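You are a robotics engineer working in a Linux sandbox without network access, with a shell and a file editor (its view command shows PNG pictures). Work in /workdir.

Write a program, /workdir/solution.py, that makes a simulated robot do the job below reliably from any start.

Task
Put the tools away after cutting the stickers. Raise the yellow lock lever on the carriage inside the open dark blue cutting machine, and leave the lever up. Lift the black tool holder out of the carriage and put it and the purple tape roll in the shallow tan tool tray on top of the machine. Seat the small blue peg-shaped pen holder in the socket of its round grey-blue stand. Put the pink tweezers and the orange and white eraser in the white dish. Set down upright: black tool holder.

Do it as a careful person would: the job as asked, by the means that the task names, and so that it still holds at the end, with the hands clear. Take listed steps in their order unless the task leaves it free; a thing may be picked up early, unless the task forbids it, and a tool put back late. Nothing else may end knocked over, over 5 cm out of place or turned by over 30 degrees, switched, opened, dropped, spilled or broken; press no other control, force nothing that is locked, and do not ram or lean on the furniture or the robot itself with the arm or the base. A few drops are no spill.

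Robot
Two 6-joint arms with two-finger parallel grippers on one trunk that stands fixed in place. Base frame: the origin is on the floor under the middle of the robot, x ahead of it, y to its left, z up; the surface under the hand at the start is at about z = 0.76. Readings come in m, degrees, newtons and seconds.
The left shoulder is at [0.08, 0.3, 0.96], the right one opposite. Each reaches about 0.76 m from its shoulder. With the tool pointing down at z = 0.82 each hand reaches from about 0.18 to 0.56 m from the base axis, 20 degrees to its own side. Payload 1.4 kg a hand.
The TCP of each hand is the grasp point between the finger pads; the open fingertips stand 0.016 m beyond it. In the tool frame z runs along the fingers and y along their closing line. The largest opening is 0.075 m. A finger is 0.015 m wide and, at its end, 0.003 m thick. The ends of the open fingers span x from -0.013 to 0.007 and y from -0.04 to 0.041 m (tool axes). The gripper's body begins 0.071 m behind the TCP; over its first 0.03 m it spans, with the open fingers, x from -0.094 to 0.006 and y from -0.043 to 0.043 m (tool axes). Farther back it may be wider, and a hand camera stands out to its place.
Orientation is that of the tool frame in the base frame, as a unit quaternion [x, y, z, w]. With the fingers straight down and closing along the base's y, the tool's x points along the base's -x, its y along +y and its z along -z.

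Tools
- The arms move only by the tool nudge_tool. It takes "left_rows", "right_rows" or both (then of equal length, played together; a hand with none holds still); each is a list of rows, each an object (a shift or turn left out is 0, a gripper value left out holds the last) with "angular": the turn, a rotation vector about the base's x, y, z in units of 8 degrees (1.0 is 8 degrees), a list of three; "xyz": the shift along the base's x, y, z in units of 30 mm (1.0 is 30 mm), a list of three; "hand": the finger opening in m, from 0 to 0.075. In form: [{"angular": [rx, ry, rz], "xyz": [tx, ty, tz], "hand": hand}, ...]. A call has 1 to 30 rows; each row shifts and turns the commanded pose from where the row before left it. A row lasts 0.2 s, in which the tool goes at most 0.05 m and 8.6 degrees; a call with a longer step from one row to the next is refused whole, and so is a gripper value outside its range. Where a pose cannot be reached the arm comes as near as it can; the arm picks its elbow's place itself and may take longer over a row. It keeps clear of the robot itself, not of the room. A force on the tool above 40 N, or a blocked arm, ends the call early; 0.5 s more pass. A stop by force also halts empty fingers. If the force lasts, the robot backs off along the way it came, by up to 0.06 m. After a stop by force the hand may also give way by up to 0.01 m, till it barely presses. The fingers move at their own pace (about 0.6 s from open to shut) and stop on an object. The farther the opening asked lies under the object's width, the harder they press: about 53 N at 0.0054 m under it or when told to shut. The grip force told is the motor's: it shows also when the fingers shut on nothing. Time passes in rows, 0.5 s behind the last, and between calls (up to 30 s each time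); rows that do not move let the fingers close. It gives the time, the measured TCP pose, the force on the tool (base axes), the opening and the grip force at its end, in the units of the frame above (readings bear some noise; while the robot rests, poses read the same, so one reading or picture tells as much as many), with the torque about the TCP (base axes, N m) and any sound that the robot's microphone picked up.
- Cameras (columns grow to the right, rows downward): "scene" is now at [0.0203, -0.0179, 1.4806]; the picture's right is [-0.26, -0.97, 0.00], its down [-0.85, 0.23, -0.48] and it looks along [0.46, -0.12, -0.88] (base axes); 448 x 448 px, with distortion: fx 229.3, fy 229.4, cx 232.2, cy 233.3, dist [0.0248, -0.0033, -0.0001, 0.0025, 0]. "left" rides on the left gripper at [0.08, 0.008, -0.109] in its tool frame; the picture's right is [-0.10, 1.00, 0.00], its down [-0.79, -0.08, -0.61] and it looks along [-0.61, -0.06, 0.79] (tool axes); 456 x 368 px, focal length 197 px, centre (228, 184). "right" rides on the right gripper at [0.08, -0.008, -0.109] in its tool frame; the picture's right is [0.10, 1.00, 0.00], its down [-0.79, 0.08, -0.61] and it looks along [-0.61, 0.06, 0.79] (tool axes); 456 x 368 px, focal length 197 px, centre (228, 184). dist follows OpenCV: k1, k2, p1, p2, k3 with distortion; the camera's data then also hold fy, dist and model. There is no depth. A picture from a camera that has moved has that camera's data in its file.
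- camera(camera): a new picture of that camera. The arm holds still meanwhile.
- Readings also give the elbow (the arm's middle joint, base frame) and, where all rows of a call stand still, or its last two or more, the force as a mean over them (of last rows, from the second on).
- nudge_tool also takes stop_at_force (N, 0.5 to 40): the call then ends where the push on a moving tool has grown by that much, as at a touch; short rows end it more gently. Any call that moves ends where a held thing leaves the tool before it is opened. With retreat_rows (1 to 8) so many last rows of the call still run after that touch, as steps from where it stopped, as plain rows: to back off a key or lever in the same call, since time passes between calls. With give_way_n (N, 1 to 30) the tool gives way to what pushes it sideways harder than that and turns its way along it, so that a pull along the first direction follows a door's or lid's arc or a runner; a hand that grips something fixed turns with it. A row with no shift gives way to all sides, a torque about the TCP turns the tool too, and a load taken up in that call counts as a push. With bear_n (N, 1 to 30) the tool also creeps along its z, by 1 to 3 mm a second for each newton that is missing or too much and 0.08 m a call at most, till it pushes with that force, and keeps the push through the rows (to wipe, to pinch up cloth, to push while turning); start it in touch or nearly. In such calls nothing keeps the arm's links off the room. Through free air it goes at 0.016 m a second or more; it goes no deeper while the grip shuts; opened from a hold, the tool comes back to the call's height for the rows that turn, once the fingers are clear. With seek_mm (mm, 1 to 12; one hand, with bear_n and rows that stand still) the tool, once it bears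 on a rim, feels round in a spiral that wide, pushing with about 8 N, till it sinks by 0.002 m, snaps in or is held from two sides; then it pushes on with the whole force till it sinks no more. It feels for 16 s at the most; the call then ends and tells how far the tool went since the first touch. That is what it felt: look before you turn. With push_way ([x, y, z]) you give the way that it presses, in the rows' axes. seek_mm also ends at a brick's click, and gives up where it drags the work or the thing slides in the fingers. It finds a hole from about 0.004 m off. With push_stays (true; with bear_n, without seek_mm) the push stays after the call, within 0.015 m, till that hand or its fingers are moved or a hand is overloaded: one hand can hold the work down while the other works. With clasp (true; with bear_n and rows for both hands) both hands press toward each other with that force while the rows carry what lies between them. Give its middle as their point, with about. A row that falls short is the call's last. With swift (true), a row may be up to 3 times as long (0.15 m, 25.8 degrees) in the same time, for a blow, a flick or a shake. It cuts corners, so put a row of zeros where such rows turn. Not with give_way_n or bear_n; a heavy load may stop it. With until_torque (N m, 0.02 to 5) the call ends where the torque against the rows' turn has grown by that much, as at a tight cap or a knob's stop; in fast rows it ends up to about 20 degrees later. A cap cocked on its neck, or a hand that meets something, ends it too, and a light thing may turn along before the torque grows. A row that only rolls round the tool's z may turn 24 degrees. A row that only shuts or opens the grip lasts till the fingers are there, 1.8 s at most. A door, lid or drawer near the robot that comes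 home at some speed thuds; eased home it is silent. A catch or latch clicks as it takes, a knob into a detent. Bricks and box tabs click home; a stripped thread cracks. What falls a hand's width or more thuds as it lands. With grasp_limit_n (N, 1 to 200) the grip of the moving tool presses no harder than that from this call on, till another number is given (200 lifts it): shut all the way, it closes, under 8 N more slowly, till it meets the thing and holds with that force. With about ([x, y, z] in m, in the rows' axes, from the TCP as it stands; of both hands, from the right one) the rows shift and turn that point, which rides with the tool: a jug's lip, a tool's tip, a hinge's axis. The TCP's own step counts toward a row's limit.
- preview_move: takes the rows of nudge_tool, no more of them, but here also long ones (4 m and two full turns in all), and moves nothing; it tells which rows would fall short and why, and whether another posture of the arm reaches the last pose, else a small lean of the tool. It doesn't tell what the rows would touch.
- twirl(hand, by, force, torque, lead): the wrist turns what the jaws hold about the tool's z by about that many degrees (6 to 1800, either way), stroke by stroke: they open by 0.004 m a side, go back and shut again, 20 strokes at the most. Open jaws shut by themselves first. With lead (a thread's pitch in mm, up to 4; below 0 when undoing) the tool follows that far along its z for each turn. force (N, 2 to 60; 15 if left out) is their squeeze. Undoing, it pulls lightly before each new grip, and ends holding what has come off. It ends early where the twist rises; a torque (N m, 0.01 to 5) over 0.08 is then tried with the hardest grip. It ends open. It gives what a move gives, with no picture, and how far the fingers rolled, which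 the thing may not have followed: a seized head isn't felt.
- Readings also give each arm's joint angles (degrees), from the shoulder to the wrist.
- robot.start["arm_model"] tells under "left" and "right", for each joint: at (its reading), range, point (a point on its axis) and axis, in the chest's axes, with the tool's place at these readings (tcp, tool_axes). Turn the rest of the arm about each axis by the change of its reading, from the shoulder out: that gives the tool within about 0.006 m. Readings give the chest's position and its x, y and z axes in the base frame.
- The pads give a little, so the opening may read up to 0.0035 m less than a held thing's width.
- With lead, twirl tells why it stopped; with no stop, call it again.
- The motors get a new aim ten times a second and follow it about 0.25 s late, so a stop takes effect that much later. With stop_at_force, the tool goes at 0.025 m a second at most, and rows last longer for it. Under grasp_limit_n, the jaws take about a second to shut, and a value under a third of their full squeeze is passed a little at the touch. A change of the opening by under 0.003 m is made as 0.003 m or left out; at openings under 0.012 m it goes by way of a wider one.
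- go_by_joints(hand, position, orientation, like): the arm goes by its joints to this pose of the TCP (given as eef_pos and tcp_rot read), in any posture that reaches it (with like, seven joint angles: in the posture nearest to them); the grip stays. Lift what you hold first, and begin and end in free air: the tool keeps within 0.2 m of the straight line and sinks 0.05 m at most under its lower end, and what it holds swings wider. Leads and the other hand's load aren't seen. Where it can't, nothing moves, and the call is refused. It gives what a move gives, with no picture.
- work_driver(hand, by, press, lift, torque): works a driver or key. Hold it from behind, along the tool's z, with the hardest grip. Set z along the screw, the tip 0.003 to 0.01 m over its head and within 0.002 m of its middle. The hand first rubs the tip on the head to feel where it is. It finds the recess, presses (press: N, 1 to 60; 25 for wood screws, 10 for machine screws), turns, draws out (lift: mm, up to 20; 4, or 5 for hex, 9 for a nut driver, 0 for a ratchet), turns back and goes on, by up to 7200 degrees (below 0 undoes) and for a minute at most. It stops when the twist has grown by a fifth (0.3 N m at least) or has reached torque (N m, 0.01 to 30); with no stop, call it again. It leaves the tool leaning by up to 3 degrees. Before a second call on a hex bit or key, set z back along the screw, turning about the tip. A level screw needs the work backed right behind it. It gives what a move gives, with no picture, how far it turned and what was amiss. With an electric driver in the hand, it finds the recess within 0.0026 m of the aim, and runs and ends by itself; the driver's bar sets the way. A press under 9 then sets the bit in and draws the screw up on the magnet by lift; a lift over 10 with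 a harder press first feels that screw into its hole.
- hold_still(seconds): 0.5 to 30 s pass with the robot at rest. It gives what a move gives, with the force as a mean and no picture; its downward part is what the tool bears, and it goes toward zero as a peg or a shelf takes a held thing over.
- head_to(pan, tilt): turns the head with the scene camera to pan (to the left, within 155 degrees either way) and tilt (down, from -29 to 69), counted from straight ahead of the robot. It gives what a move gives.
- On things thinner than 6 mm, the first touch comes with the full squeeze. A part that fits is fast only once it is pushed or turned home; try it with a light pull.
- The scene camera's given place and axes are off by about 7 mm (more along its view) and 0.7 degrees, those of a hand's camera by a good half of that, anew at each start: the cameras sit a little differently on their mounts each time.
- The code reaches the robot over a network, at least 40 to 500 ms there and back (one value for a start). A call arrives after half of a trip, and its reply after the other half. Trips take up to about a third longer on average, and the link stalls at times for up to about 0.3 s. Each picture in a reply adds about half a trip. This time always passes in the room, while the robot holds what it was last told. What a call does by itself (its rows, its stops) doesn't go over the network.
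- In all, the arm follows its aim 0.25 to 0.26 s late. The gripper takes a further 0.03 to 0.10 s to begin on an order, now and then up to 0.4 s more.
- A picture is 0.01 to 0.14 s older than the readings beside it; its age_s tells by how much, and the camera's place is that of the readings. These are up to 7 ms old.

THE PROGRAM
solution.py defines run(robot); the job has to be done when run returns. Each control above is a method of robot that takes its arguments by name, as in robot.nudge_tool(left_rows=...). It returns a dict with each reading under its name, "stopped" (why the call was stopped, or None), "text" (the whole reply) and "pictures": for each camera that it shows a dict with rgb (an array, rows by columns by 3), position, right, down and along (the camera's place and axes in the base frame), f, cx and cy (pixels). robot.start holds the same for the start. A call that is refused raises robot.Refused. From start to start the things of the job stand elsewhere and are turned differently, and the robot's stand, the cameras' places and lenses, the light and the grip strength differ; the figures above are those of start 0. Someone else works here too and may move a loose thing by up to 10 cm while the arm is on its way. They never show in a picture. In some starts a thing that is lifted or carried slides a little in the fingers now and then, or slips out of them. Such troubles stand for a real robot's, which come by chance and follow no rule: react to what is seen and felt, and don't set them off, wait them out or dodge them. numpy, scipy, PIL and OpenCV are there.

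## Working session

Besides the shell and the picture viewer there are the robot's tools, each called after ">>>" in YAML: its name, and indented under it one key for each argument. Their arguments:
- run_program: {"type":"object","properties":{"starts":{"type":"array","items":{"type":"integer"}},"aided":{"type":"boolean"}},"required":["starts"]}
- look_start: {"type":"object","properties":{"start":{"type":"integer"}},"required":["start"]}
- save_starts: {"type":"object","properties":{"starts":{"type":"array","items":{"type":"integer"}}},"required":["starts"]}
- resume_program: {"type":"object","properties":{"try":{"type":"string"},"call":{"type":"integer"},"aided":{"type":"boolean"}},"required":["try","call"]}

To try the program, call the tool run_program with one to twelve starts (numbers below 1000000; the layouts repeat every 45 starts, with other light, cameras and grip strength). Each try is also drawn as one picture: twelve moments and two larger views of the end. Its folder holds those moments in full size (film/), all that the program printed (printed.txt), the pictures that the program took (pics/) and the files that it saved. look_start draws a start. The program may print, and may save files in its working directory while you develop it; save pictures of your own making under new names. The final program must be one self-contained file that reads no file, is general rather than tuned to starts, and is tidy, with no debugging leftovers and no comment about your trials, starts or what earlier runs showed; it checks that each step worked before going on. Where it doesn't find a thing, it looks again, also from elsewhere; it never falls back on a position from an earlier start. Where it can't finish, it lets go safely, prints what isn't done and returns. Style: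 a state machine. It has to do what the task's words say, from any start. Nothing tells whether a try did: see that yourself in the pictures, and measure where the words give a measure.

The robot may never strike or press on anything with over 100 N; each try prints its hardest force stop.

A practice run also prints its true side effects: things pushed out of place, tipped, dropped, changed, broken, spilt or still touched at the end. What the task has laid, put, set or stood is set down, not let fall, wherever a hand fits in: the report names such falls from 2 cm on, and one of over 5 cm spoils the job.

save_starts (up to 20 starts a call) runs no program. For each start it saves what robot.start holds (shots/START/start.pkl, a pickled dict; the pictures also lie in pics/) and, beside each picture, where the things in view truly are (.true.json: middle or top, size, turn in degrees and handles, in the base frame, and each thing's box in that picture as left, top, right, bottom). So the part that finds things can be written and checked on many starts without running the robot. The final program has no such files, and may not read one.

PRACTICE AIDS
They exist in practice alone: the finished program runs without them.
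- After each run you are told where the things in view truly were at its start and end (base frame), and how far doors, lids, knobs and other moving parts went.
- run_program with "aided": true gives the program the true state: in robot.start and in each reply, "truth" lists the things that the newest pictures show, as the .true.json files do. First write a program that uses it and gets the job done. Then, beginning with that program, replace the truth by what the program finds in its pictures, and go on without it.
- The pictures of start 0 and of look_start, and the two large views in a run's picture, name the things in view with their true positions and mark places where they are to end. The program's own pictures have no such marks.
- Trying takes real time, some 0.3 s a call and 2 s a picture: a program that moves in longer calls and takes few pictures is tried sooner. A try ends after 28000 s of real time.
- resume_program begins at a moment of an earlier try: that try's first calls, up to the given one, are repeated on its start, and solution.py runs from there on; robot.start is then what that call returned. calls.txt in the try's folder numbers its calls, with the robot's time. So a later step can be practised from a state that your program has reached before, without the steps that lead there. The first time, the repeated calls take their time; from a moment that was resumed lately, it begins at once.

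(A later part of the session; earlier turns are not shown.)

```bash
cd /workdir && cat src/p6*.py
```

```text
# ---------------------------------------------------------------- obstacles
# An obstacle is an upright prism: x, y, heading, half length, half width, ring, radius, top.
# It fills all within its radius of a rectangle or, if it is hollow, of a ring round that.

def block(xs, ys, top, place=np.eye(4)):
    middle = apply(place, [np.mean(xs) * MM, np.mean(ys) * MM, 0])
    return (*middle[:2], heading_of(place), (np.ptp(xs) / 2 - 4) * MM, (np.ptp(ys) / 2 - 4) * MM,
            0, 4 * MM, top * MM)


FURNITURE = [
    block((-390, 2000), (-2000, 2000), 760),                                      # table
    block((-203, -50), (-229, 229), 795.5), block((-60, 140), (-230, 230), 792),  # cover, bed
    block((15, 140), (-230, 230), 886), block((15, 39), (-230, 230), 894),        # tray, its rim
    block((109, 140), (-230, 230), 894), block((15, 140), (206, 267), 895),
    block((15, 140), (-267, -6), 895), block((22, 125), (-225, -28), 927),        # control panel
    block((-70, 0), (230, 267), 845), block((-45, 140), (230, 267), 895),         # side panels
    block((-70, 0), (-267, -230), 845), block((-45, 140), (-267, -230), 895),
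    (*SLEEVE[:2], 0, 0, 0, 0, 13 * MM, 0.8335),
]
# The robot's base plate and the arms' feet, in the robot's frame.
ROBOT_STAND = [((-70, 166), (-405, 405), 875), ((0, 130), (240, 360), 1010), ((0, 130), (-360, -240), 1010)]
DISH_SHAPE = np.array([(0, 5), (22, 5), (33, 8), (47, 20), (56, 39), (60, 41)]) * MM


def prisms(sighting):
    """A thing as obstacles."""
    if sighting.kind is DISH:
        return [(*sighting.middle[:2], 0, 0, 0, ring * MM, radius * MM, sighting.pose[2, 3] + top * MM)
                for ring, radius, top in ((0, 40, 6), (48, 8, 15), (53, 5, 27), (57.5, 3, 41))]
    level, rows = frame(yawed(heading_of(sighting.pose))), []
    for part in sighting.kind.parts:
        points = apply(inverse(level) @ sighting.pose, part)
        middle, half = (points.min(0) + points.max(0)) / 2, np.ptp(points, axis=0) / 2
        radius = half[:2].min()
        rows.append((*apply(level, middle)[:2], heading_of(level), *(half[:2] - radius), 0, radius,
                     middle[2] + half[2]))
    return rows


def gaps(poses, spheres, obstacles):
    """For each pose, the distance of each of the spheres that ride on it to the nearest obstacle."""
    x, y, heading, half_length, half_width, ring, radius, top = np.transpose(obstacles)
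    points = apply(poses[..., None, :, :], spheres[:, :3])[..., None]
    x, y, above = points[..., 0, :] - x, points[..., 1, :] - y, points[..., 2, :] - top
    cos, sin = np.cos(heading * DEG), np.sin(heading * DEG)
    beside = abs(np.hypot(np.maximum(abs(x * cos + y * sin) - half_length, 0),
                          np.maximum(abs(y * cos - x * sin) - half_width, 0)) - ring) - radius
    distance = np.hypot(np.maximum(beside, 0), np.maximum(above, 0)) + np.minimum(np.maximum(beside, above), 0)
    return distance.min(-1) - spheres[:, 3]


def hand_spheres(arm, opening):
    """Spheres (x, y, z, radius in the tool frame) that cover the hand, its camera and the wrist."""
    fingers = (((-5, 5), 1.5, 14, 2), ((-14, 4), 2, 4, 3), ((-21, 4), 3, -6, 3), ((-35, 2), 7, -25, 6),
               ((-48, 0), 11, -45, 9), ((-62, -30, -2), 13, -63, 11))
    rows = [(x, side * (opening / MM / 2 + y), z, radius)
            for xs, y, z, radius in fingers for x in xs for side in (-1, 1)]
    rows += [(x, y, -85, 15) for x in (-80, -44, -8) for y in (-32, 0, 32)]
    rows += [(-44, 0, -120, 33), (-44, 0, -165, 33), (-44, 0, -215, 45), (15, 0, -120, 10), (48, 0, -120, 10),
             (82, 8 * arm.sign, -112, 18)]
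    return np.array(rows) * MM


# ---------------------------------------------------------------- planning

class Grip:
    """A way to hold a thing, with lengths in mm and angles in degrees.

    The fingers go round it at the opening and shut on its width, with their tips that far above
    its foot and the pad's point over one of the spots along its x. They come from one of the
    sides; a skew from that side is one that a round thing doesn't mind or a light one turns by.
    In a loose grip the thing may swivel, and it is the pad's point that is so far above its foot.
    """

    def __init__(self, width, opening, tips, force, pad=(-1, 0, 9), spots=(0,), sides=(0,),
                 skews=range(0, 360, 10), rolls=(0,), leans=range(-40, 69, 3), cost=0, loose=False):
        self.width, self.opening, self.force, self.loose = width * MM, opening * MM, force, loose
        spot, side, skew, lean, roll = np.array(list(product(spots, sides, skews, leans, rolls))).T
        rotation = turn(np.outer(roll, [DEG, 0, 0])) @ aim(0, lean)
        origin = -rotation @ pad * MM
        lowest = np.array([pad]) * MM if loose else cuboid((-7, 7), (-width / 2 - 2, width / 2 + 2), [16])
        origin[:, 2] = tips * MM - (rotation[:, 2] @ lowest.T).min(1)
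        place = np.outer(spot, [MM, 0, 0])
        self.tools = frame(yawed(side + skew), place) @ frame(rotation, origin)
        self.holds = inverse(frame(yawed(side), place) @ frame(rotation, origin))
        self.costs = cost + (roll / 10) ** 2 + ((spot - spots[0]) / 20) ** 2
        self.plain = np.nonzero((self.costs == cost) & (skew == 0) & np.isin(lean, leans[::3]))[0]

    def fits(self, opening):
        """Whether shut fingers with this opening have the thing between them."""
        return 0.4 * self.width < opening < self.width + 4 * MM


ROLLS = (-24, -12, 0, 12, 24)
PEG_GRIPS = [Grip(17.4, opening, 36, 200, leans=range(-40, 78, 3), cost=cost) for opening, cost in ((40, 0), (29, 2))]
SLEEVE_GRIPS = [Grip(17.4, 30, tips, 200, (-1, 0, 10), leans=range(50, 69, 2), cost=cost)
                for tips, cost in ((34.5, 0), (37, 1.5))]
COLLAR_GRIPS = [Grip(27, opening, 31, 20, (-1, 0, 10), leans=range(-175, 180, 5), cost=cost, loose=True)
                for opening, cost in ((46, 0), (37, 2))]
GRIPS = {
    HOLDER: PEG_GRIPS,
    PEN: PEG_GRIPS,
    TAPE: [Grip(45.5, 66, 1.5, 20), Grip(45.5, 58, 1.5, 20, cost=3)],
    TWEEZERS: [Grip(10.5, opening, 0.5, 200, (3, 0, 13), (5, 25, -15, -30, -45), (0, 180), (0,), cost=cost)
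               for opening, cost in ((27, 0), (19, 1.5))]
    + [Grip(10.5, 20, 0.5, 200, (3, 0, 13), (20, 5), (0, 180), (0,), (-16, -8, 8, 16), cost=4),
       Grip(10.5, 36, 0.5, 200, (3, 0, 13), (5,), (0, 180), (-35, -20, 20, 35), (-8, 0, 8), cost=6)],
    ERASER: [Grip(22.5, 42, 1.5, 20, (-1, 0, 9), (-4, -16, 14), (0, 180), (0,), ROLLS),
             Grip(61, 75, 1.5, 20, (-1, 0, 9), (1,), (90, 270), (0,), (0,), cost=3),
             Grip(22.5, 50, 1.5, 20, (-1, 0, 9), (-4,), (0, 180), (-25, 25), ROLLS, cost=5)],
}
DRAG_SPOTS = {TWEEZERS: (0, -20, 20, -45, 40), ERASER: (0, -20, 20)}


class Load:
    """A thing in the hand: its grip, and its pose in the tool frame."""

    def __init__(self, kind, grip, pose):
        self.kind, self.grip, self.pose = kind, grip, pose

    def spheres(self):
        points = apply(self.pose, self.kind.points[::1 + len(self.kind.points) // 40])
        return np.c_[points, np.full(len(points), 2 * MM)]


def spread(centres, tilts=((0, 0),), shifts=((0, 0),)):
    """Poses round the centres at every heading, tilted about and shifted (mm) along their x and y; and their tilts."""
    rows = np.array([(*centre, *shift, 0, *tilt, 0, heading) for centre, shift, tilt, heading
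                     in product(centres, shifts, tilts, range(0, 360, 10))])
    poses = frame(yawed(rows[:, 9]), rows[:, :3]) @ frame(turn(rows[:, 6:9] * DEG), rows[:, 3:6] * MM)
    return poses, np.linalg.norm(rows[:, 6:9], axis=1)


def lowered(poses, points, surface):
    """The poses moved down or up until one of the points touches the surface, a function of places."""
    points = apply(poses[:, None], points)
    return moved(poses, np.outer((surface(points) - points[..., 2]).max(1), UP))


def dish_goals(kind, things):
    dish = things[DISH]

    def bowl(points):
        return dish.pose[2, 3] + np.interp(apart(points, dish.middle), *DISH_SHAPE.T, right=0)

    if kind is TWEEZERS:
        poses = spread([dish.middle], product([0], (-34, -24, -17, -10, 10, 17, 24, 34)),
                       product((-22, 22), (-11, 11)))[0]
    else:
        tilts = [*product((-22, -11, 11, 22), [0]), *product([0], (-44, -33, -22, -11, 0, 11, 22, 33, 44))]
        poses = spread([dish.middle], tilts, [*product([0], (-26, -15, 0, 15, 26)), (-15, 0), (15, 0)])[0]
    poses = lowered(poses, np.linspace(kind.points, kind.points * [0, 1, 1], 12).reshape(-1, 3), bowl)
    falls = np.repeat([0, 7 * MM, 14 * MM], len(poses))
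    poses = moved(np.tile(poses, (3, 1, 1)), np.outer(falls, UP))
    costs = (poses[:, 2, 3] - poses[:, 2, 3].min() + falls) / 0.006
    if kind is ERASER and TWEEZERS in things:
        ends = apply((inverse(things[TWEEZERS].pose) @ poses)[:, None], [(-0.03, 0, 0), (0.03, 0, 0)])[..., 1]
        costs += np.maximum(0.025 - abs(ends).min(1) * (ends.prod(1) > 0), 0) / 0.006
    return poses, costs


def goals(kind, things):
    """The poses in which a thing may be let go where it belongs, and a cost for each."""
    if kind is PEN:
        return spread([things[STAND].pose[:3, 3] + 4 * MM * UP])
    if kind is HOLDER:
        spots = [(x, y, TRAY_FLOOR) for x in (0.07, 0.06, 0.053) for y in (0.03, 0.17)]
        poses, tilts = spread(spots, ((0, 0), (0, -2)))
        return poses, ((0.07 - poses[:, 0, 3]) / 0.01) ** 2 + 2 * tilts
    if kind is TAPE:
        spots = product((0.073, 0.066), (0.045, 0.07, 0.1, 0.13, 0.155), [TRAY_FLOOR])
        poses, tilts = spread(spots, product([0], range(-40, 1, 8)))
        nearest = apply(poses[:, None], kind.points)[..., 0].min(1)
        costs = (tilts / 12) ** 2 + (np.maximum(0.05 - nearest, 0) / 0.003) ** 2 + ((poses[:, 1, 3] - 0.1) / 0.06) ** 2
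        if HOLDER in things:
            costs += 50 * (apart(poses[:, :3, 3], things[HOLDER].middle) < 0.074)
        return lowered(poses, kind.points, lambda points: TRAY_FLOOR), costs
    return dish_goals(kind, things)


def spare_poses(kind, things, lying):
    """Poses at free places, for putting a thing down on its way; a peg may have to lie."""
    spots = [(x, y, TABLE) for x in (-0.31, -0.27 - 0.01 * (kind is TWEEZERS)) for y in np.arange(-0.36, 0.37, 0.06)]
    spots += [(x, y, TABLE) for x in (-0.21, -0.14) for y in (-0.4, -0.33, 0.33, 0.4)]
    spots += [(-0.14, y, COVER_TOP) for y in np.arange(-0.15, 0.16, 0.06) if kind is not PEN]
    others = [thing for thing in things.values() if thing.kind is not kind]
    spots = [spot for spot in spots
             if all(apart(other.middle, spot) > other.kind.radius + kind.radius + 0.03 for other in others)]
    poses = spread(spots)[0][::2]
    if lying:
        tilt, height, _ = kind.rests[1]
        poses = poses[:, None] @ frame(turn([0, tilt * DEG, 0]), [-0.025, 0, height * MM]) @ frame(yawed([0, 180]))
    return poses.reshape(-1, 4, 4)


def raised(arm, poses, height):
    """The poses lifted; far ones are drawn in a little toward the shoulder so as to stay within reach."""
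    inward = (arm.shoulder - poses[..., :3, 3]) * [1, 1, 0]
    slant = np.clip(2 * np.linalg.norm(inward, axis=-1, keepdims=True) - 0.8, 0, 0.2)
    return moved(poses, height * (UP + slant * unit(inward)))


def withdrawn(poses, length):
    """The poses moved up and back along the fingers."""
    return moved(poses, length * unit(UP - poses[..., :3, 2]))


def rate(arm, poses, opening, obstacles):
    """What speaks against each tool pose: obstacles, a strained arm, a poor view. Inf rules it out."""
    costs = np.full(len(poses), np.inf)
    within = np.linalg.norm(apply(poses, WRIST) - arm.shoulder, axis=1) < 0.625
    spheres = hand_spheres(arm, opening)
    scale = np.clip(spheres[:, 3], 2 * MM, 6 * MM)
    near = np.nonzero(within & (poses[:, 2, 2] < 0))[0]
    room = gaps(poses[near], spheres, obstacles) / scale
    near, room = near[room.min(1) > -0.3], room[room.min(1) > -0.3]
    if len(near):
        poses, hovering = poses[near], raised(arm, poses[near], 0.04)
        angles, reached = arm.solve(poses, arm.facing(poses))
        above, reached_above = arm.solve(hovering, angles)
        marks = apply(inverse(hovering @ arm.mount)[:, None], np.r_[MACHINE.start, MACHINE.end])
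        in_view = (abs(marks[..., :2]) < 0.95 * marks[..., 2:]).all(-1).sum(1)
        lean = np.arccos(np.minimum(-poses[:, 2, 2], 1)) / DEG
        allowed = np.minimum(gaps(arm.as_read(angles)[0], spheres, [block(*ROBOT_STAND[0])]),
                             gaps(withdrawn(poses, 0.05), spheres, obstacles)).min(1) > 0
        cost = (np.exp(-room) @ scale / (2 * MM) + np.maximum(arm.strain(angles), arm.strain(above))
                + 2 * np.exp(-in_view / 8) + ((lean - 25) / 30) ** 2)
        costs[near] = np.where(reached & reached_above & allowed, cost, np.inf)
    return costs


def viewpoints(arm, point, obstacles):
    """Tool poses from which the hand's camera sees the point from well above, and a cost for each."""
    heading, lean, back = np.array(list(product(range(0, 360, 15), range(10, 71, 12), (0.06, 0.12, 0.19, 0.27)))).T
    height = max(point[2] + 0.12, 0.93 if arm.oriented else 1.0)
    poses = frame(aim(heading, lean), [*point[:2], height] - yawed(heading)[:, :, 0] * back[:, None])
    down = unit(apply(inverse(poses @ arm.mount), point))[:, 1]
    room = gaps(poses, hand_spheres(arm, 0.075), obstacles).min(1)
    sight = frame(origin=np.linspace(point, (poses @ arm.mount)[:, :3, 3], 10)[1:7])
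    hidden = (gaps(sight, np.zeros((1, 4)), obstacles) < 0).sum((0, 2))
    return poses, (rate(arm, poses, 0.075, obstacles) + 10 * back + (np.maximum(down - 0.1, -0.1) / 0.4) ** 2
                   + 10 * (abs(down) > 0.55) + 20 * np.maximum(1 - room / 0.03, 0) + 3 * hidden)


def alike(poses, pose):
    """Which of the poses are turned nearly like this one."""
    return np.linalg.norm(twist_between(poses, pose)[:, :3], axis=1) < 25 * DEG


def plan_poke(arms, way, rolls, obstacles):
    """The arm and the tool's axes that suit best for moving the shut fingertips along a way."""
    heading, lean, roll = np.array(list(product(range(-45, -14, 5), range(49, 77, 3), rolls))).T
    rotations = aim(heading, lean) @ yawed(roll)
    starts, ends = (frame(rotations, point - rotations @ [0, 0, 0.016]) for point in (way[0], way[-1]))
    awkward = (abs(heading + 20) + abs(lean - 55) + abs(roll) / 2) / 10
    costs = [rate(arm, starts, 0, obstacles) + rate(arm, ends, 0, FURNITURE[:3]) + awkward for arm in arms]
    if np.min(costs) == np.inf:
        raise Setback("neither arm reaches the lock lever")
    side, number = np.unravel_index(np.argmin(costs), np.shape(costs))
    return arms[side], rotations[number]


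def plan_drag(arms, sighting, obstacles):
    """The arm, its tool pose with the shut fingertips on a flat thing, and the shift that gives it most room."""
    shifts = 0.05 * yawed(np.arange(0, 360, 15))[:, :, 0]
    way = moved(sighting.pose, np.multiply.outer(np.linspace(0, 1, 5), shifts))
    body = np.linspace(sighting.kind.points, sighting.kind.points * [0, 1, 1], 4).reshape(-1, 3)
    room = gaps(way, np.c_[body, np.zeros(len(body))], [row for row in obstacles if row[-1] > TABLE + MM]).min(-1)
    free = (room >= np.minimum(room[0] - MM, 5 * MM)).all(0) & (way[-1, :, 0, 3] > TABLE_EDGE + 0.04)
    shift = shifts[np.argmax(room[-1] + free)]
    spot, heading, lean = np.array(list(product(DRAG_SPOTS[sighting.kind], range(0, 360, 15), range(-45, 50, 10)))).T
    tops = apply(sighting.pose, np.outer(spot, [MM, 0, 0]) + body[:, 2].max() * UP)
    corners = np.outer(np.sign(lean), [7 * MM, 0, 0]) + [0, 0, 0.016]
    poses = frame(aim(heading, lean), tops) @ frame(origin=-corners)
    costs = [rate(arm, poses, 0, obstacles) + rate(arm, moved(poses, shift), 0, obstacles) + abs(spot) / 15
             for arm in arms]
    if np.min(costs) == np.inf or not free.any():
        raise Setback(f"there is no way to get at the {sighting.kind.name}")
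    side, number = np.unravel_index(np.argmin(costs), np.shape(costs))
    return arms[side], poses[number], shift


def plan_release(arm, load, targets, obstacles):
    """The cost and the tool pose of the best way to set the load down at one of the targets."""
    order = np.argsort(targets[1])
    least, best = np.inf, None
    for batch in np.array_split(order, 1 + len(order) // 500):
        if targets[1][batch[0]] + 1 < least:
            poses = targets[0][batch] @ inverse(load.pose)
            costs = targets[1][batch] + rate(arm, poses, load.grip.width + 8 * MM, obstacles)
            if costs.min() < least:
                least, best = costs.min(), poses[costs.argmin()]
    return least, best


class Plan:
    """Which arm takes a thing, with which tool pose in the thing's frame, and the load that it then has."""

    def __init__(self, arm, tool, load, cost):
        self.arm, self.tool, self.load, self.cost = arm, tool, load, cost


def plan_grasp(arms, sighting, grips, targets, obstacles, target_obstacles, failures):
    """The best plan for taking a thing so that it can be set down at one of the targets, or None.

    It shuns tool poses like those that have failed, and fingertips beyond the table's edge.
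    """
    options = []
    for arm, grip in product(arms, SLEEVE_GRIPS if sighting.in_sleeve else grips):
        poses = sighting.pose @ grip.tools
        tips = apply(poses[:, None], cuboid([0], np.array([-0.5, 0.5]) * grip.opening / MM, [16]))
        overhang = ((tips[..., 0] < TABLE_EDGE + 5 * MM) & (tips[..., 2] < TABLE + 0.01)).any(1)
        costs = (grip.costs + rate(arm, poses, grip.opening, obstacles) + 6 * overhang
                 + sum(3 * alike(poses, failure) for failure in failures))
        options += [Plan(arm, grip.tools[i], Load(sighting.kind, grip, grip.holds[i]), costs[i])
                    for i in np.nonzero(costs < np.inf)[0]]
    least, best, tried = np.inf, None, set()
    for plan in sorted(options, key=lambda option: option.cost):
        key = (plan.arm, plan.load.grip, *np.round(plan.load.pose[:3, 2], 2))
        if key not in tried and plan.cost + 1 < least:
            tried.add(key)
            plan.cost += plan_release(plan.arm, plan.load, targets, target_obstacles)[0]
            if plan.cost < least:
                least, best = plan.cost, plan
    return best


def onward_costs(arms, kind, poses, targets, obstacles, target_obstacles):
    """For each pose of a thing, the cost of taking it from there to one of the targets in a plain grip."""
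    costs, grip = np.full(len(poses), np.inf), GRIPS[kind][0]
    for arm, number in product(arms, grip.plain):
        release = plan_release(arm, Load(kind, grip, grip.holds[number]), targets, target_obstacles)[0]
        worth = costs > release + 1
        if worth.any():
            total = release + rate(arm, poses[worth] @ grip.tools[number], grip.opening, obstacles)
            costs[worth] = np.minimum(costs[worth], total)
    return costs


def plan_route(arm, angles, spheres, obstacles):
    """Postures that take the hand to these joint angles, no higher than it needs to keep clear."""
    ends = np.array([arm.angles, angles])
    poses = arm.as_true(ends)[0]
    best, route = -np.inf, None
    for height in (0, 0.86, 0.9, 0.94, 0.98, 1.02, 1.06, 1.1):
        lifted = moved(poses, np.outer(np.maximum(height - poses[:, 2, 3], 0), UP))
        corners = np.array([ends[0], *(arm.solve(pose, end, elbow=min(end[2], 40 * DEG))[0]
                                       for pose, end in zip(lifted, ends)), ends[1]])
        room = gaps(arm.as_true(np.linspace(corners[:-1], corners[1:], 24, axis=1))[0], spheres, obstacles).min(-1)
        margin = min(room[1].min() - 0.025, room[0].min() - min(room[0, 0], 0.025) + 3 * MM,
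                     room[2].min() - min(room[2, -1], 0.025) + 3 * MM)
        if margin > best:
            best, route = margin, corners[1:]
        if margin >= 0:
            break
    if best < -0.02:
        raise Setback(f"the {arm.side} arm has no clear way there")
    return route
```

```bash
cd /workdir && sed -n 1,330p src/p7*.py
```

```text
# ---------------------------------------------------------------- the job

LEVER = "lever"
CHORES = {HOLDER: "the tray", TAPE: "the tray", PEN: "its stand", TWEEZERS: "the dish", ERASER: "the dish"}
CONTAINERS = {PEN: STAND, TWEEZERS: DISH, ERASER: DISH}
MOST_TRIES = 8
MOST_SETBACKS = 45
AWKWARD = 8

# Where the fingertips stand while the hand's camera looks at the lever.
LEVER_VIEW = np.array([-48, 10, 868]) * MM
# The holder's way (mm) out of the sleeve, clear of the housing's lip above it.
SLEEVE_EXIT = np.array([(0, 0, 25), (-3, 0, 33), (-8, 0, 39), (-35, 0, 48)]) * MM
# The nib's way round the socket's wall, a point for each row; it draws the loose stand to its middle.
STIRRING = np.array([yawed(30 * row) @ [np.interp(row, (0, 2, 12, 27, 29), (2, 5.5, 4.8, 4.3, 0)), 0, 20.5]
                     for row in range(30)]) * MM
# Places to look at for a thing that is missing.
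LOOKOUTS = [np.array([x, y, TABLE]) for x, y in product((-0.36, -0.15), (-0.14, -0.42, 0.14, 0.42))]
LOOKOUTS.append(np.array([0.07, 0.1, TRAY_FLOOR]))


class Job:
    """The state machine: each state is a method that returns the next one."""

    def __init__(self, robot):
        self.robot = robot
        self.arms = [Arm(robot, "left"), Arm(robot, "right")]
        self.direction = robot.start["head pan, tilt"][0]
        self.located = False
        self.carriage, self.lever = 0.0, 0
        self.things, self.last_places = {HOLDER: self.holder_in_sleeve()}, {}
        self.done, self.tries, self.failures = set(), Counter(), defaultdict(list)
        self.chore = self.arm = self.plan = self.release = None

    def run(self):
        state, setbacks = self.prepare, 0
        while state:
            trace("==", state.__name__, getattr(self.chore, "name", self.chore))  # dev
            try:
                state = state()
            except (Setback, self.robot.Refused, np.linalg.LinAlgError) as trouble:
                print("Setback:", trouble)
                trace("SETBACK", trouble)  # dev
                self.tries[self.chore] += 1
                setbacks += 1
                state = self.recover if setbacks < MOST_SETBACKS else self.give_up
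        self.report()

    def report(self):
        if LEVER not in self.done:
            print("Not done: raising the lock lever.")
        for kind, place in CHORES.items():
            if kind not in self.done:
                print(f"Not done: putting the {kind.name} in {place}.")

    # states

    def prepare(self):
        """Calibrates the hands' cameras against the wall."""
        for arm in self.arms:
            arm.glide(moved(arm.pose, 0.1 * UP), speed=0.15)
            for heading, lean in ((0, 60), (30 * arm.sign, 70), (-20 * arm.sign, 75)):
                arm.swing(arm.solve(frame(aim(heading, lean), [0.45, 0.33 * arm.sign, 1.1]))[0])
                if arm.calibrate_camera():
                    break
            self.park(arm)
        return self.survey

    def survey(self):
        """Looks over the table with the head, with both arms out of the way."""
        for arm in self.arms:
            self.park(arm)
        chores = [kind for kind in CHORES if kind not in self.done]
        unseen = [kind for kind in (DISH, STAND, TAPE, ERASER, TWEEZERS, PEN)
                  if kind in chores or kind in map(CONTAINERS.get, chores)]
        for pan, tilt in ((0, 54), (-20, 48), (20, 60), (-45, 50), (45, 50)):
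            if self.located and not unseen:
                break
            self.robot.head_to(pan=self.direction + pan, tilt=tilt)
            shot = self.robot.camera(camera="scene")["pictures"]["scene"]
            picture = Picture(shot, colour_cast(shot["rgb"]))
            if self.place_head_camera(picture):
                unseen = [kind for kind in unseen if not self.notice(kind, picture) and kind not in self.things]
        return self.choose if self.located else None

    def choose(self):
        """Takes up the first step that is still open."""
        for self.chore in (LEVER, *CHORES):
            locked = self.chore is HOLDER and LEVER not in self.done
            if self.chore not in self.done and self.tries[self.chore] < MOST_TRIES and not locked:
                return self.unlock if self.chore is LEVER else self.approach
        return None

    def unlock(self):
        """Swings the lock lever round with the tips of the shut fingers, until it clicks into its open stop."""
        tries, before = self.tries[LEVER], min(self.lever, 45)
        stroke = lever_stroke(before - 22, LEVER_OPEN + 3 + 2 * min(tries, 3))
        rolls = (0,) if before < 30 else (0, -25, 25, -45, 45)
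        arm, rotation = plan_poke(self.arms, stroke[[0, 6]], rolls, self.obstacles())
        trace("poke", arm.side, describe(frame(rotation)))  # dev

        def tip_at(points):
            return frame(rotation, points + [0, self.carriage, 0] - rotation @ [0, 0, 0.016])

        self.use(arm, SLEEVE)
        self.travel(tip_at(LEVER_VIEW + [-0.025, 0, 0.03]))
        arm.look()
        arm.fingers(0, 20)
        arm.glide(tip_at(LEVER_VIEW))
        if abs(min(self.measure_lever(), 45) - before) > 10:
            raise Setback("the lock lever stands otherwise than thought")
        for point in (stroke[0] + [-0.01, 0.001, 0.0005], stroke[0]):
            arm.glide(tip_at(point), speed=0.025)
            self.find_carriage()
            arm.settle(tip_at(point))
        clicks = arm.clicks
        with suppress(Setback):
            for way in (stroke[1:6], *stroke[6:, None]):
                if arm.clicks == clicks:
                    arm.glide(*tip_at(way), speed=0.015, learn=False)
        arm.glide(moved(arm.pose, [-0.028, 0, 0.004]), tip_at(LEVER_VIEW), speed=0.04)
        if self.measure_lever() < 45 or arm.clicks == clicks and tries < 3:
            raise Setback("the lock lever is not yet at its stop")
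        self.done.add(LEVER)
        return self.choose

    def hunt(self):
        """Looks for a missing thing with the hands' cameras, first where it last was."""
        kind = CONTAINERS[self.chore] if self.chore in self.things else self.chore
        places = LOOKOUTS
        if kind in self.last_places:
            last = self.last_places[kind]
            places = [last] + sorted(LOOKOUTS, key=lambda place: apart(place, last))
        for place in places:
            self.use(self.nearest_arm(place))
            for picture in self.views(place, 1):
                if kind in CHORES and self.is_placed(kind, picture):
                    self.done.add(kind)
                    return self.survey
                if self.notice(kind, picture):
                    return self.approach
        if kind is HOLDER:  # It may never have left the sleeve, where it hardly shows.
            self.things[HOLDER] = self.holder_in_sleeve()
        self.tries[self.chore] += 2
        raise Setback(f"the {kind.name} can't be found")

    def approach(self):
        """Brings the open hand over the thing, following it if it has been moved."""
        kind = self.chore
        if kind not in self.things or CONTAINERS.get(kind, kind) not in self.things:
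            return self.hunt
        planned = self.things[kind]
        self.plan = self.direct_plan()
        if not planned.in_sleeve:
            self.use(self.plan.arm if self.plan else self.nearest_arm(planned.middle))
            self.find(kind, self.views(planned.middle, 2))
        for _ in range(4):
            if self.plan is None or self.has_moved(planned, 0.015) or not planned.upright:
                planned = self.things[kind]
                self.plan = self.best_plan()
            if kind in DRAG_SPOTS and planned.floor == TABLE and (not self.plan or len(self.failures[kind]) == 2):
                return self.drag
            if self.plan is None:
                raise Setback(f"there is no way to take the {kind.name}")
            trace("plan", self.plan.arm.side, "%.0f:" % self.plan.cost + describe(self.grasp_pose()))  # dev
            self.use(self.plan.arm, planned.middle)
            if planned.in_sleeve:
                return self.extract
            self.travel(raised(self.arm, self.grasp_pose(), 0.06))
            self.find(kind, self.glances(planned.middle))
            if not self.has_moved(planned, 0.015):
                return self.grasp
        raise Setback(f"can't pin down the place of the {kind.name}")

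    def drag(self):
        """Draws a flat thing that can't be gripped where it lies into the open, with the fingertips on its top."""
        kind, planned = self.chore, self.things[self.chore]
        self.failures[kind].clear()
        self.tries[kind] += 1
        arm, start, shift = plan_drag(self.arms, planned, self.obstacles())
        trace("drag", arm.side, describe(start), shift * 1e3)  # dev
        self.use(arm, planned.middle)
        self.travel(raised(arm, start, 0.06))
        arm.fingers(0.04)
        self.notice(kind, arm.look())
        if self.has_moved(planned, 0.015):
            return self.approach
        start = moved(start, self.things[kind].middle - planned.middle)
        arm.fingers(0, 20)
        self.sink_onto(start)
        pressing = moved(arm.pose, -5 * MM * UP)
        arm.glide(pressing, moved(pressing, shift), speed=0.02, learn=False)
        arm.retreat(raised(arm, arm.pose, 0.05), 0.04)
        self.things[kind] = Sighting(kind, moved(planned.pose, shift), TABLE, 0.5)
        return self.survey

    def extract(self):
        """Takes the holder by its head and draws it out of the sleeve."""
        arm, before = self.arm, np.array([-0.02, 0, 0.006])
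        self.travel(moved(self.grasp_pose(), [-0.045, 0, 0.02]))
        arm.fingers(self.plan.load.grip.opening)
        self.find_carriage()
        arm.glide(moved(self.grasp_pose(), before), speed=0.03)
        self.find_carriage()
        arm.settle(moved(self.grasp_pose(), before))
        arm.glide(moved(self.grasp_pose(), 2 * MM * UP), speed=0.02)
        arm.look()
        arm.settle(self.grasp_pose(), 0.8 * MM)
        self.close_on_thing()
        start = arm.pose
        arm.glide(moved(start, SLEEVE_EXIT[0]), speed=0.015, learn=False)
        trace("  lifted", fmt(start, arm.pose))  # dev
        if arm.pose[2, 3] - start[2, 3] < 0.008:
            arm.glide(start, speed=0.02, learn=False)
            self.let_go()
            self.done.discard(LEVER)
            raise Setback("the holder does not come out")
        arm.glide(*moved(start, SLEEVE_EXIT[1:]), speed=0.02, learn=False)
        return self.carry

    def grasp(self):
        """Sinks round the thing after a last look, shuts the fingers and lifts it."""
        arm, kind, planned = self.arm, self.chore, self.things[self.chore]
        if np.linalg.norm(twist_between(arm.pose, raised(arm, self.grasp_pose(), 0.06))[3:]) > 0.02:
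            self.travel(raised(arm, self.grasp_pose(), 0.06))
        arm.fingers(self.plan.load.grip.opening)
        arm.glide(raised(arm, self.grasp_pose(), 0.022), speed=0.05)
        self.notice(kind, arm.look())
        if self.has_moved(planned, 0.01):
            raise Setback(f"someone has moved the {kind.name}")
        if not arm.settle(raised(arm, self.grasp_pose(), 0.022), 1.5 * MM):
            self.failures[kind].append(self.grasp_pose())
            raise Setback(f"the hand does not get down to the {kind.name}")
        if kind in (HOLDER, PEN):
            arm.glide(self.grasp_pose(), speed=0.025)
            arm.settle(self.grasp_pose())
        else:
            self.sink_onto(self.grasp_pose())
            arm.relax()
        self.close_on_thing()
        arm.retreat(raised(arm, arm.pose, 0.045), 0.04)
        return self.carry

    def carry(self):
        """Brings the thing over its place, following the stand or the dish if that has been moved."""
        kind, container = self.chore, CONTAINERS.get(self.chore)
        for _ in range(4):
            aimless = self.arm.load.grip.loose or container and container not in self.things
            if aimless or not self.hover(goals(kind, self.things)):
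                return self.put_aside
            if not container:
                self.arm.look()
                return self.set_down
            planned = self.things[container]
            self.find(container, self.glances(planned.middle))
            if not self.has_moved(planned, 0.015):
                self.release = moved(self.release, self.things[container].middle - planned.middle)
                self.travel(raised(self.arm, self.release, 0.045))
                return self.seat if container is STAND else self.set_down
        raise Setback(f"can't pin down the place of the {container.name}")

    def seat(self):
        """Centres the stand with the pen holder's nib, and sinks the barrel into the socket."""
        arm, planned = self.arm, self.things[STAND]
        arm.glide(moved(self.release, 0.032 * UP), speed=0.04)
        self.notice(STAND, arm.look())
        if self.has_moved(planned, 0.008):
            raise Setback("someone has moved the stand")
        aim_at = moved(self.release, self.things[STAND].middle - planned.middle)
        inward = unit((arm.shoulder - aim_at[:3, 3]) * [1, 1, 0]) * MM
        for length, angle in ((0, 0), (5, 0), (5, 180), (5, 90), (5, -90), (9, 0), (9, 180)):
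            self.release = moved(aim_at, length * yawed(angle) @ inward)
            arm.settle(moved(self.release, 0.032 * UP))
            if arm.sink(moved(self.release, 0.019 * UP), 4 * MM):
                break
        else:
            raise Setback("the nib misses the socket")
        for bias in (0.6, 1.4, 0, 2, 1):
            arm.glide(moved(self.release, STIRRING[-1]), speed=0.02, learn=False)
            arm.follow(arm.reach(moved(self.release, STIRRING)), learn=False)
            arm.settle(moved(self.release, 0.0195 * UP + bias * inward), 0.6 * MM)
            if arm.sink(moved(self.release, 0.009 * UP + bias * inward), 4.5 * MM):
                self.lay_down(0.002)
                return self.check
        raise Setback("the pen holder does not enter the socket")

    def set_down(self):
        self.descend()
        return self.check

    def put_aside(self):
        """Puts the thing on a free place, to take it anew or with the other hand."""
        self.tries[self.chore] += 1
        poses, costs = self.spare_places(self.arm.load.grip.loose)
        if not self.hover((poses, np.minimum(costs, 50))):
            raise Setback(f"there is no free place for the {self.chore.name}")
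        self.arm.look()
        self.descend()
        return self.survey

    def check(self):
        """Looks whether the thing is where it belongs, and whether its neighbour still is."""
        kind = self.chore
        doubtful = [other for other in self.done & set(CHORES) if CHORES[other] == CHORES[kind]] + [kind]
        self.done.add(kind)
        for picture in self.views(self.things[kind].middle, 3):
            doubtful = [other for other in doubtful if not self.is_placed(other, picture)]
            trace("doubtful", [other.name for other in doubtful])  # dev
            if not doubtful:
                break
            for other in doubtful:
                seen = CONTAINERS.get(other) is DISH and self.likeliest(other, self.beside_dish(picture))
                if seen and (seen.exact or seen.score > 0.65):
                    self.things[other] = seen
                    self.done.discard(other)
        for other in doubtful:
            if CONTAINERS.get(other) is not DISH:
                self.done.discard(other)
                self.lose(other)
        if not self.done.issuperset(doubtful):
            raise Setback(f"not all is in {CHORES[kind]}")
        return self.survey

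    def recover(self):
        """Gets the hand back into free air, and goes on with what it holds or looks anew."""
        arm, kind = self.arm, self.chore
        if arm is None:
            return self.survey
```

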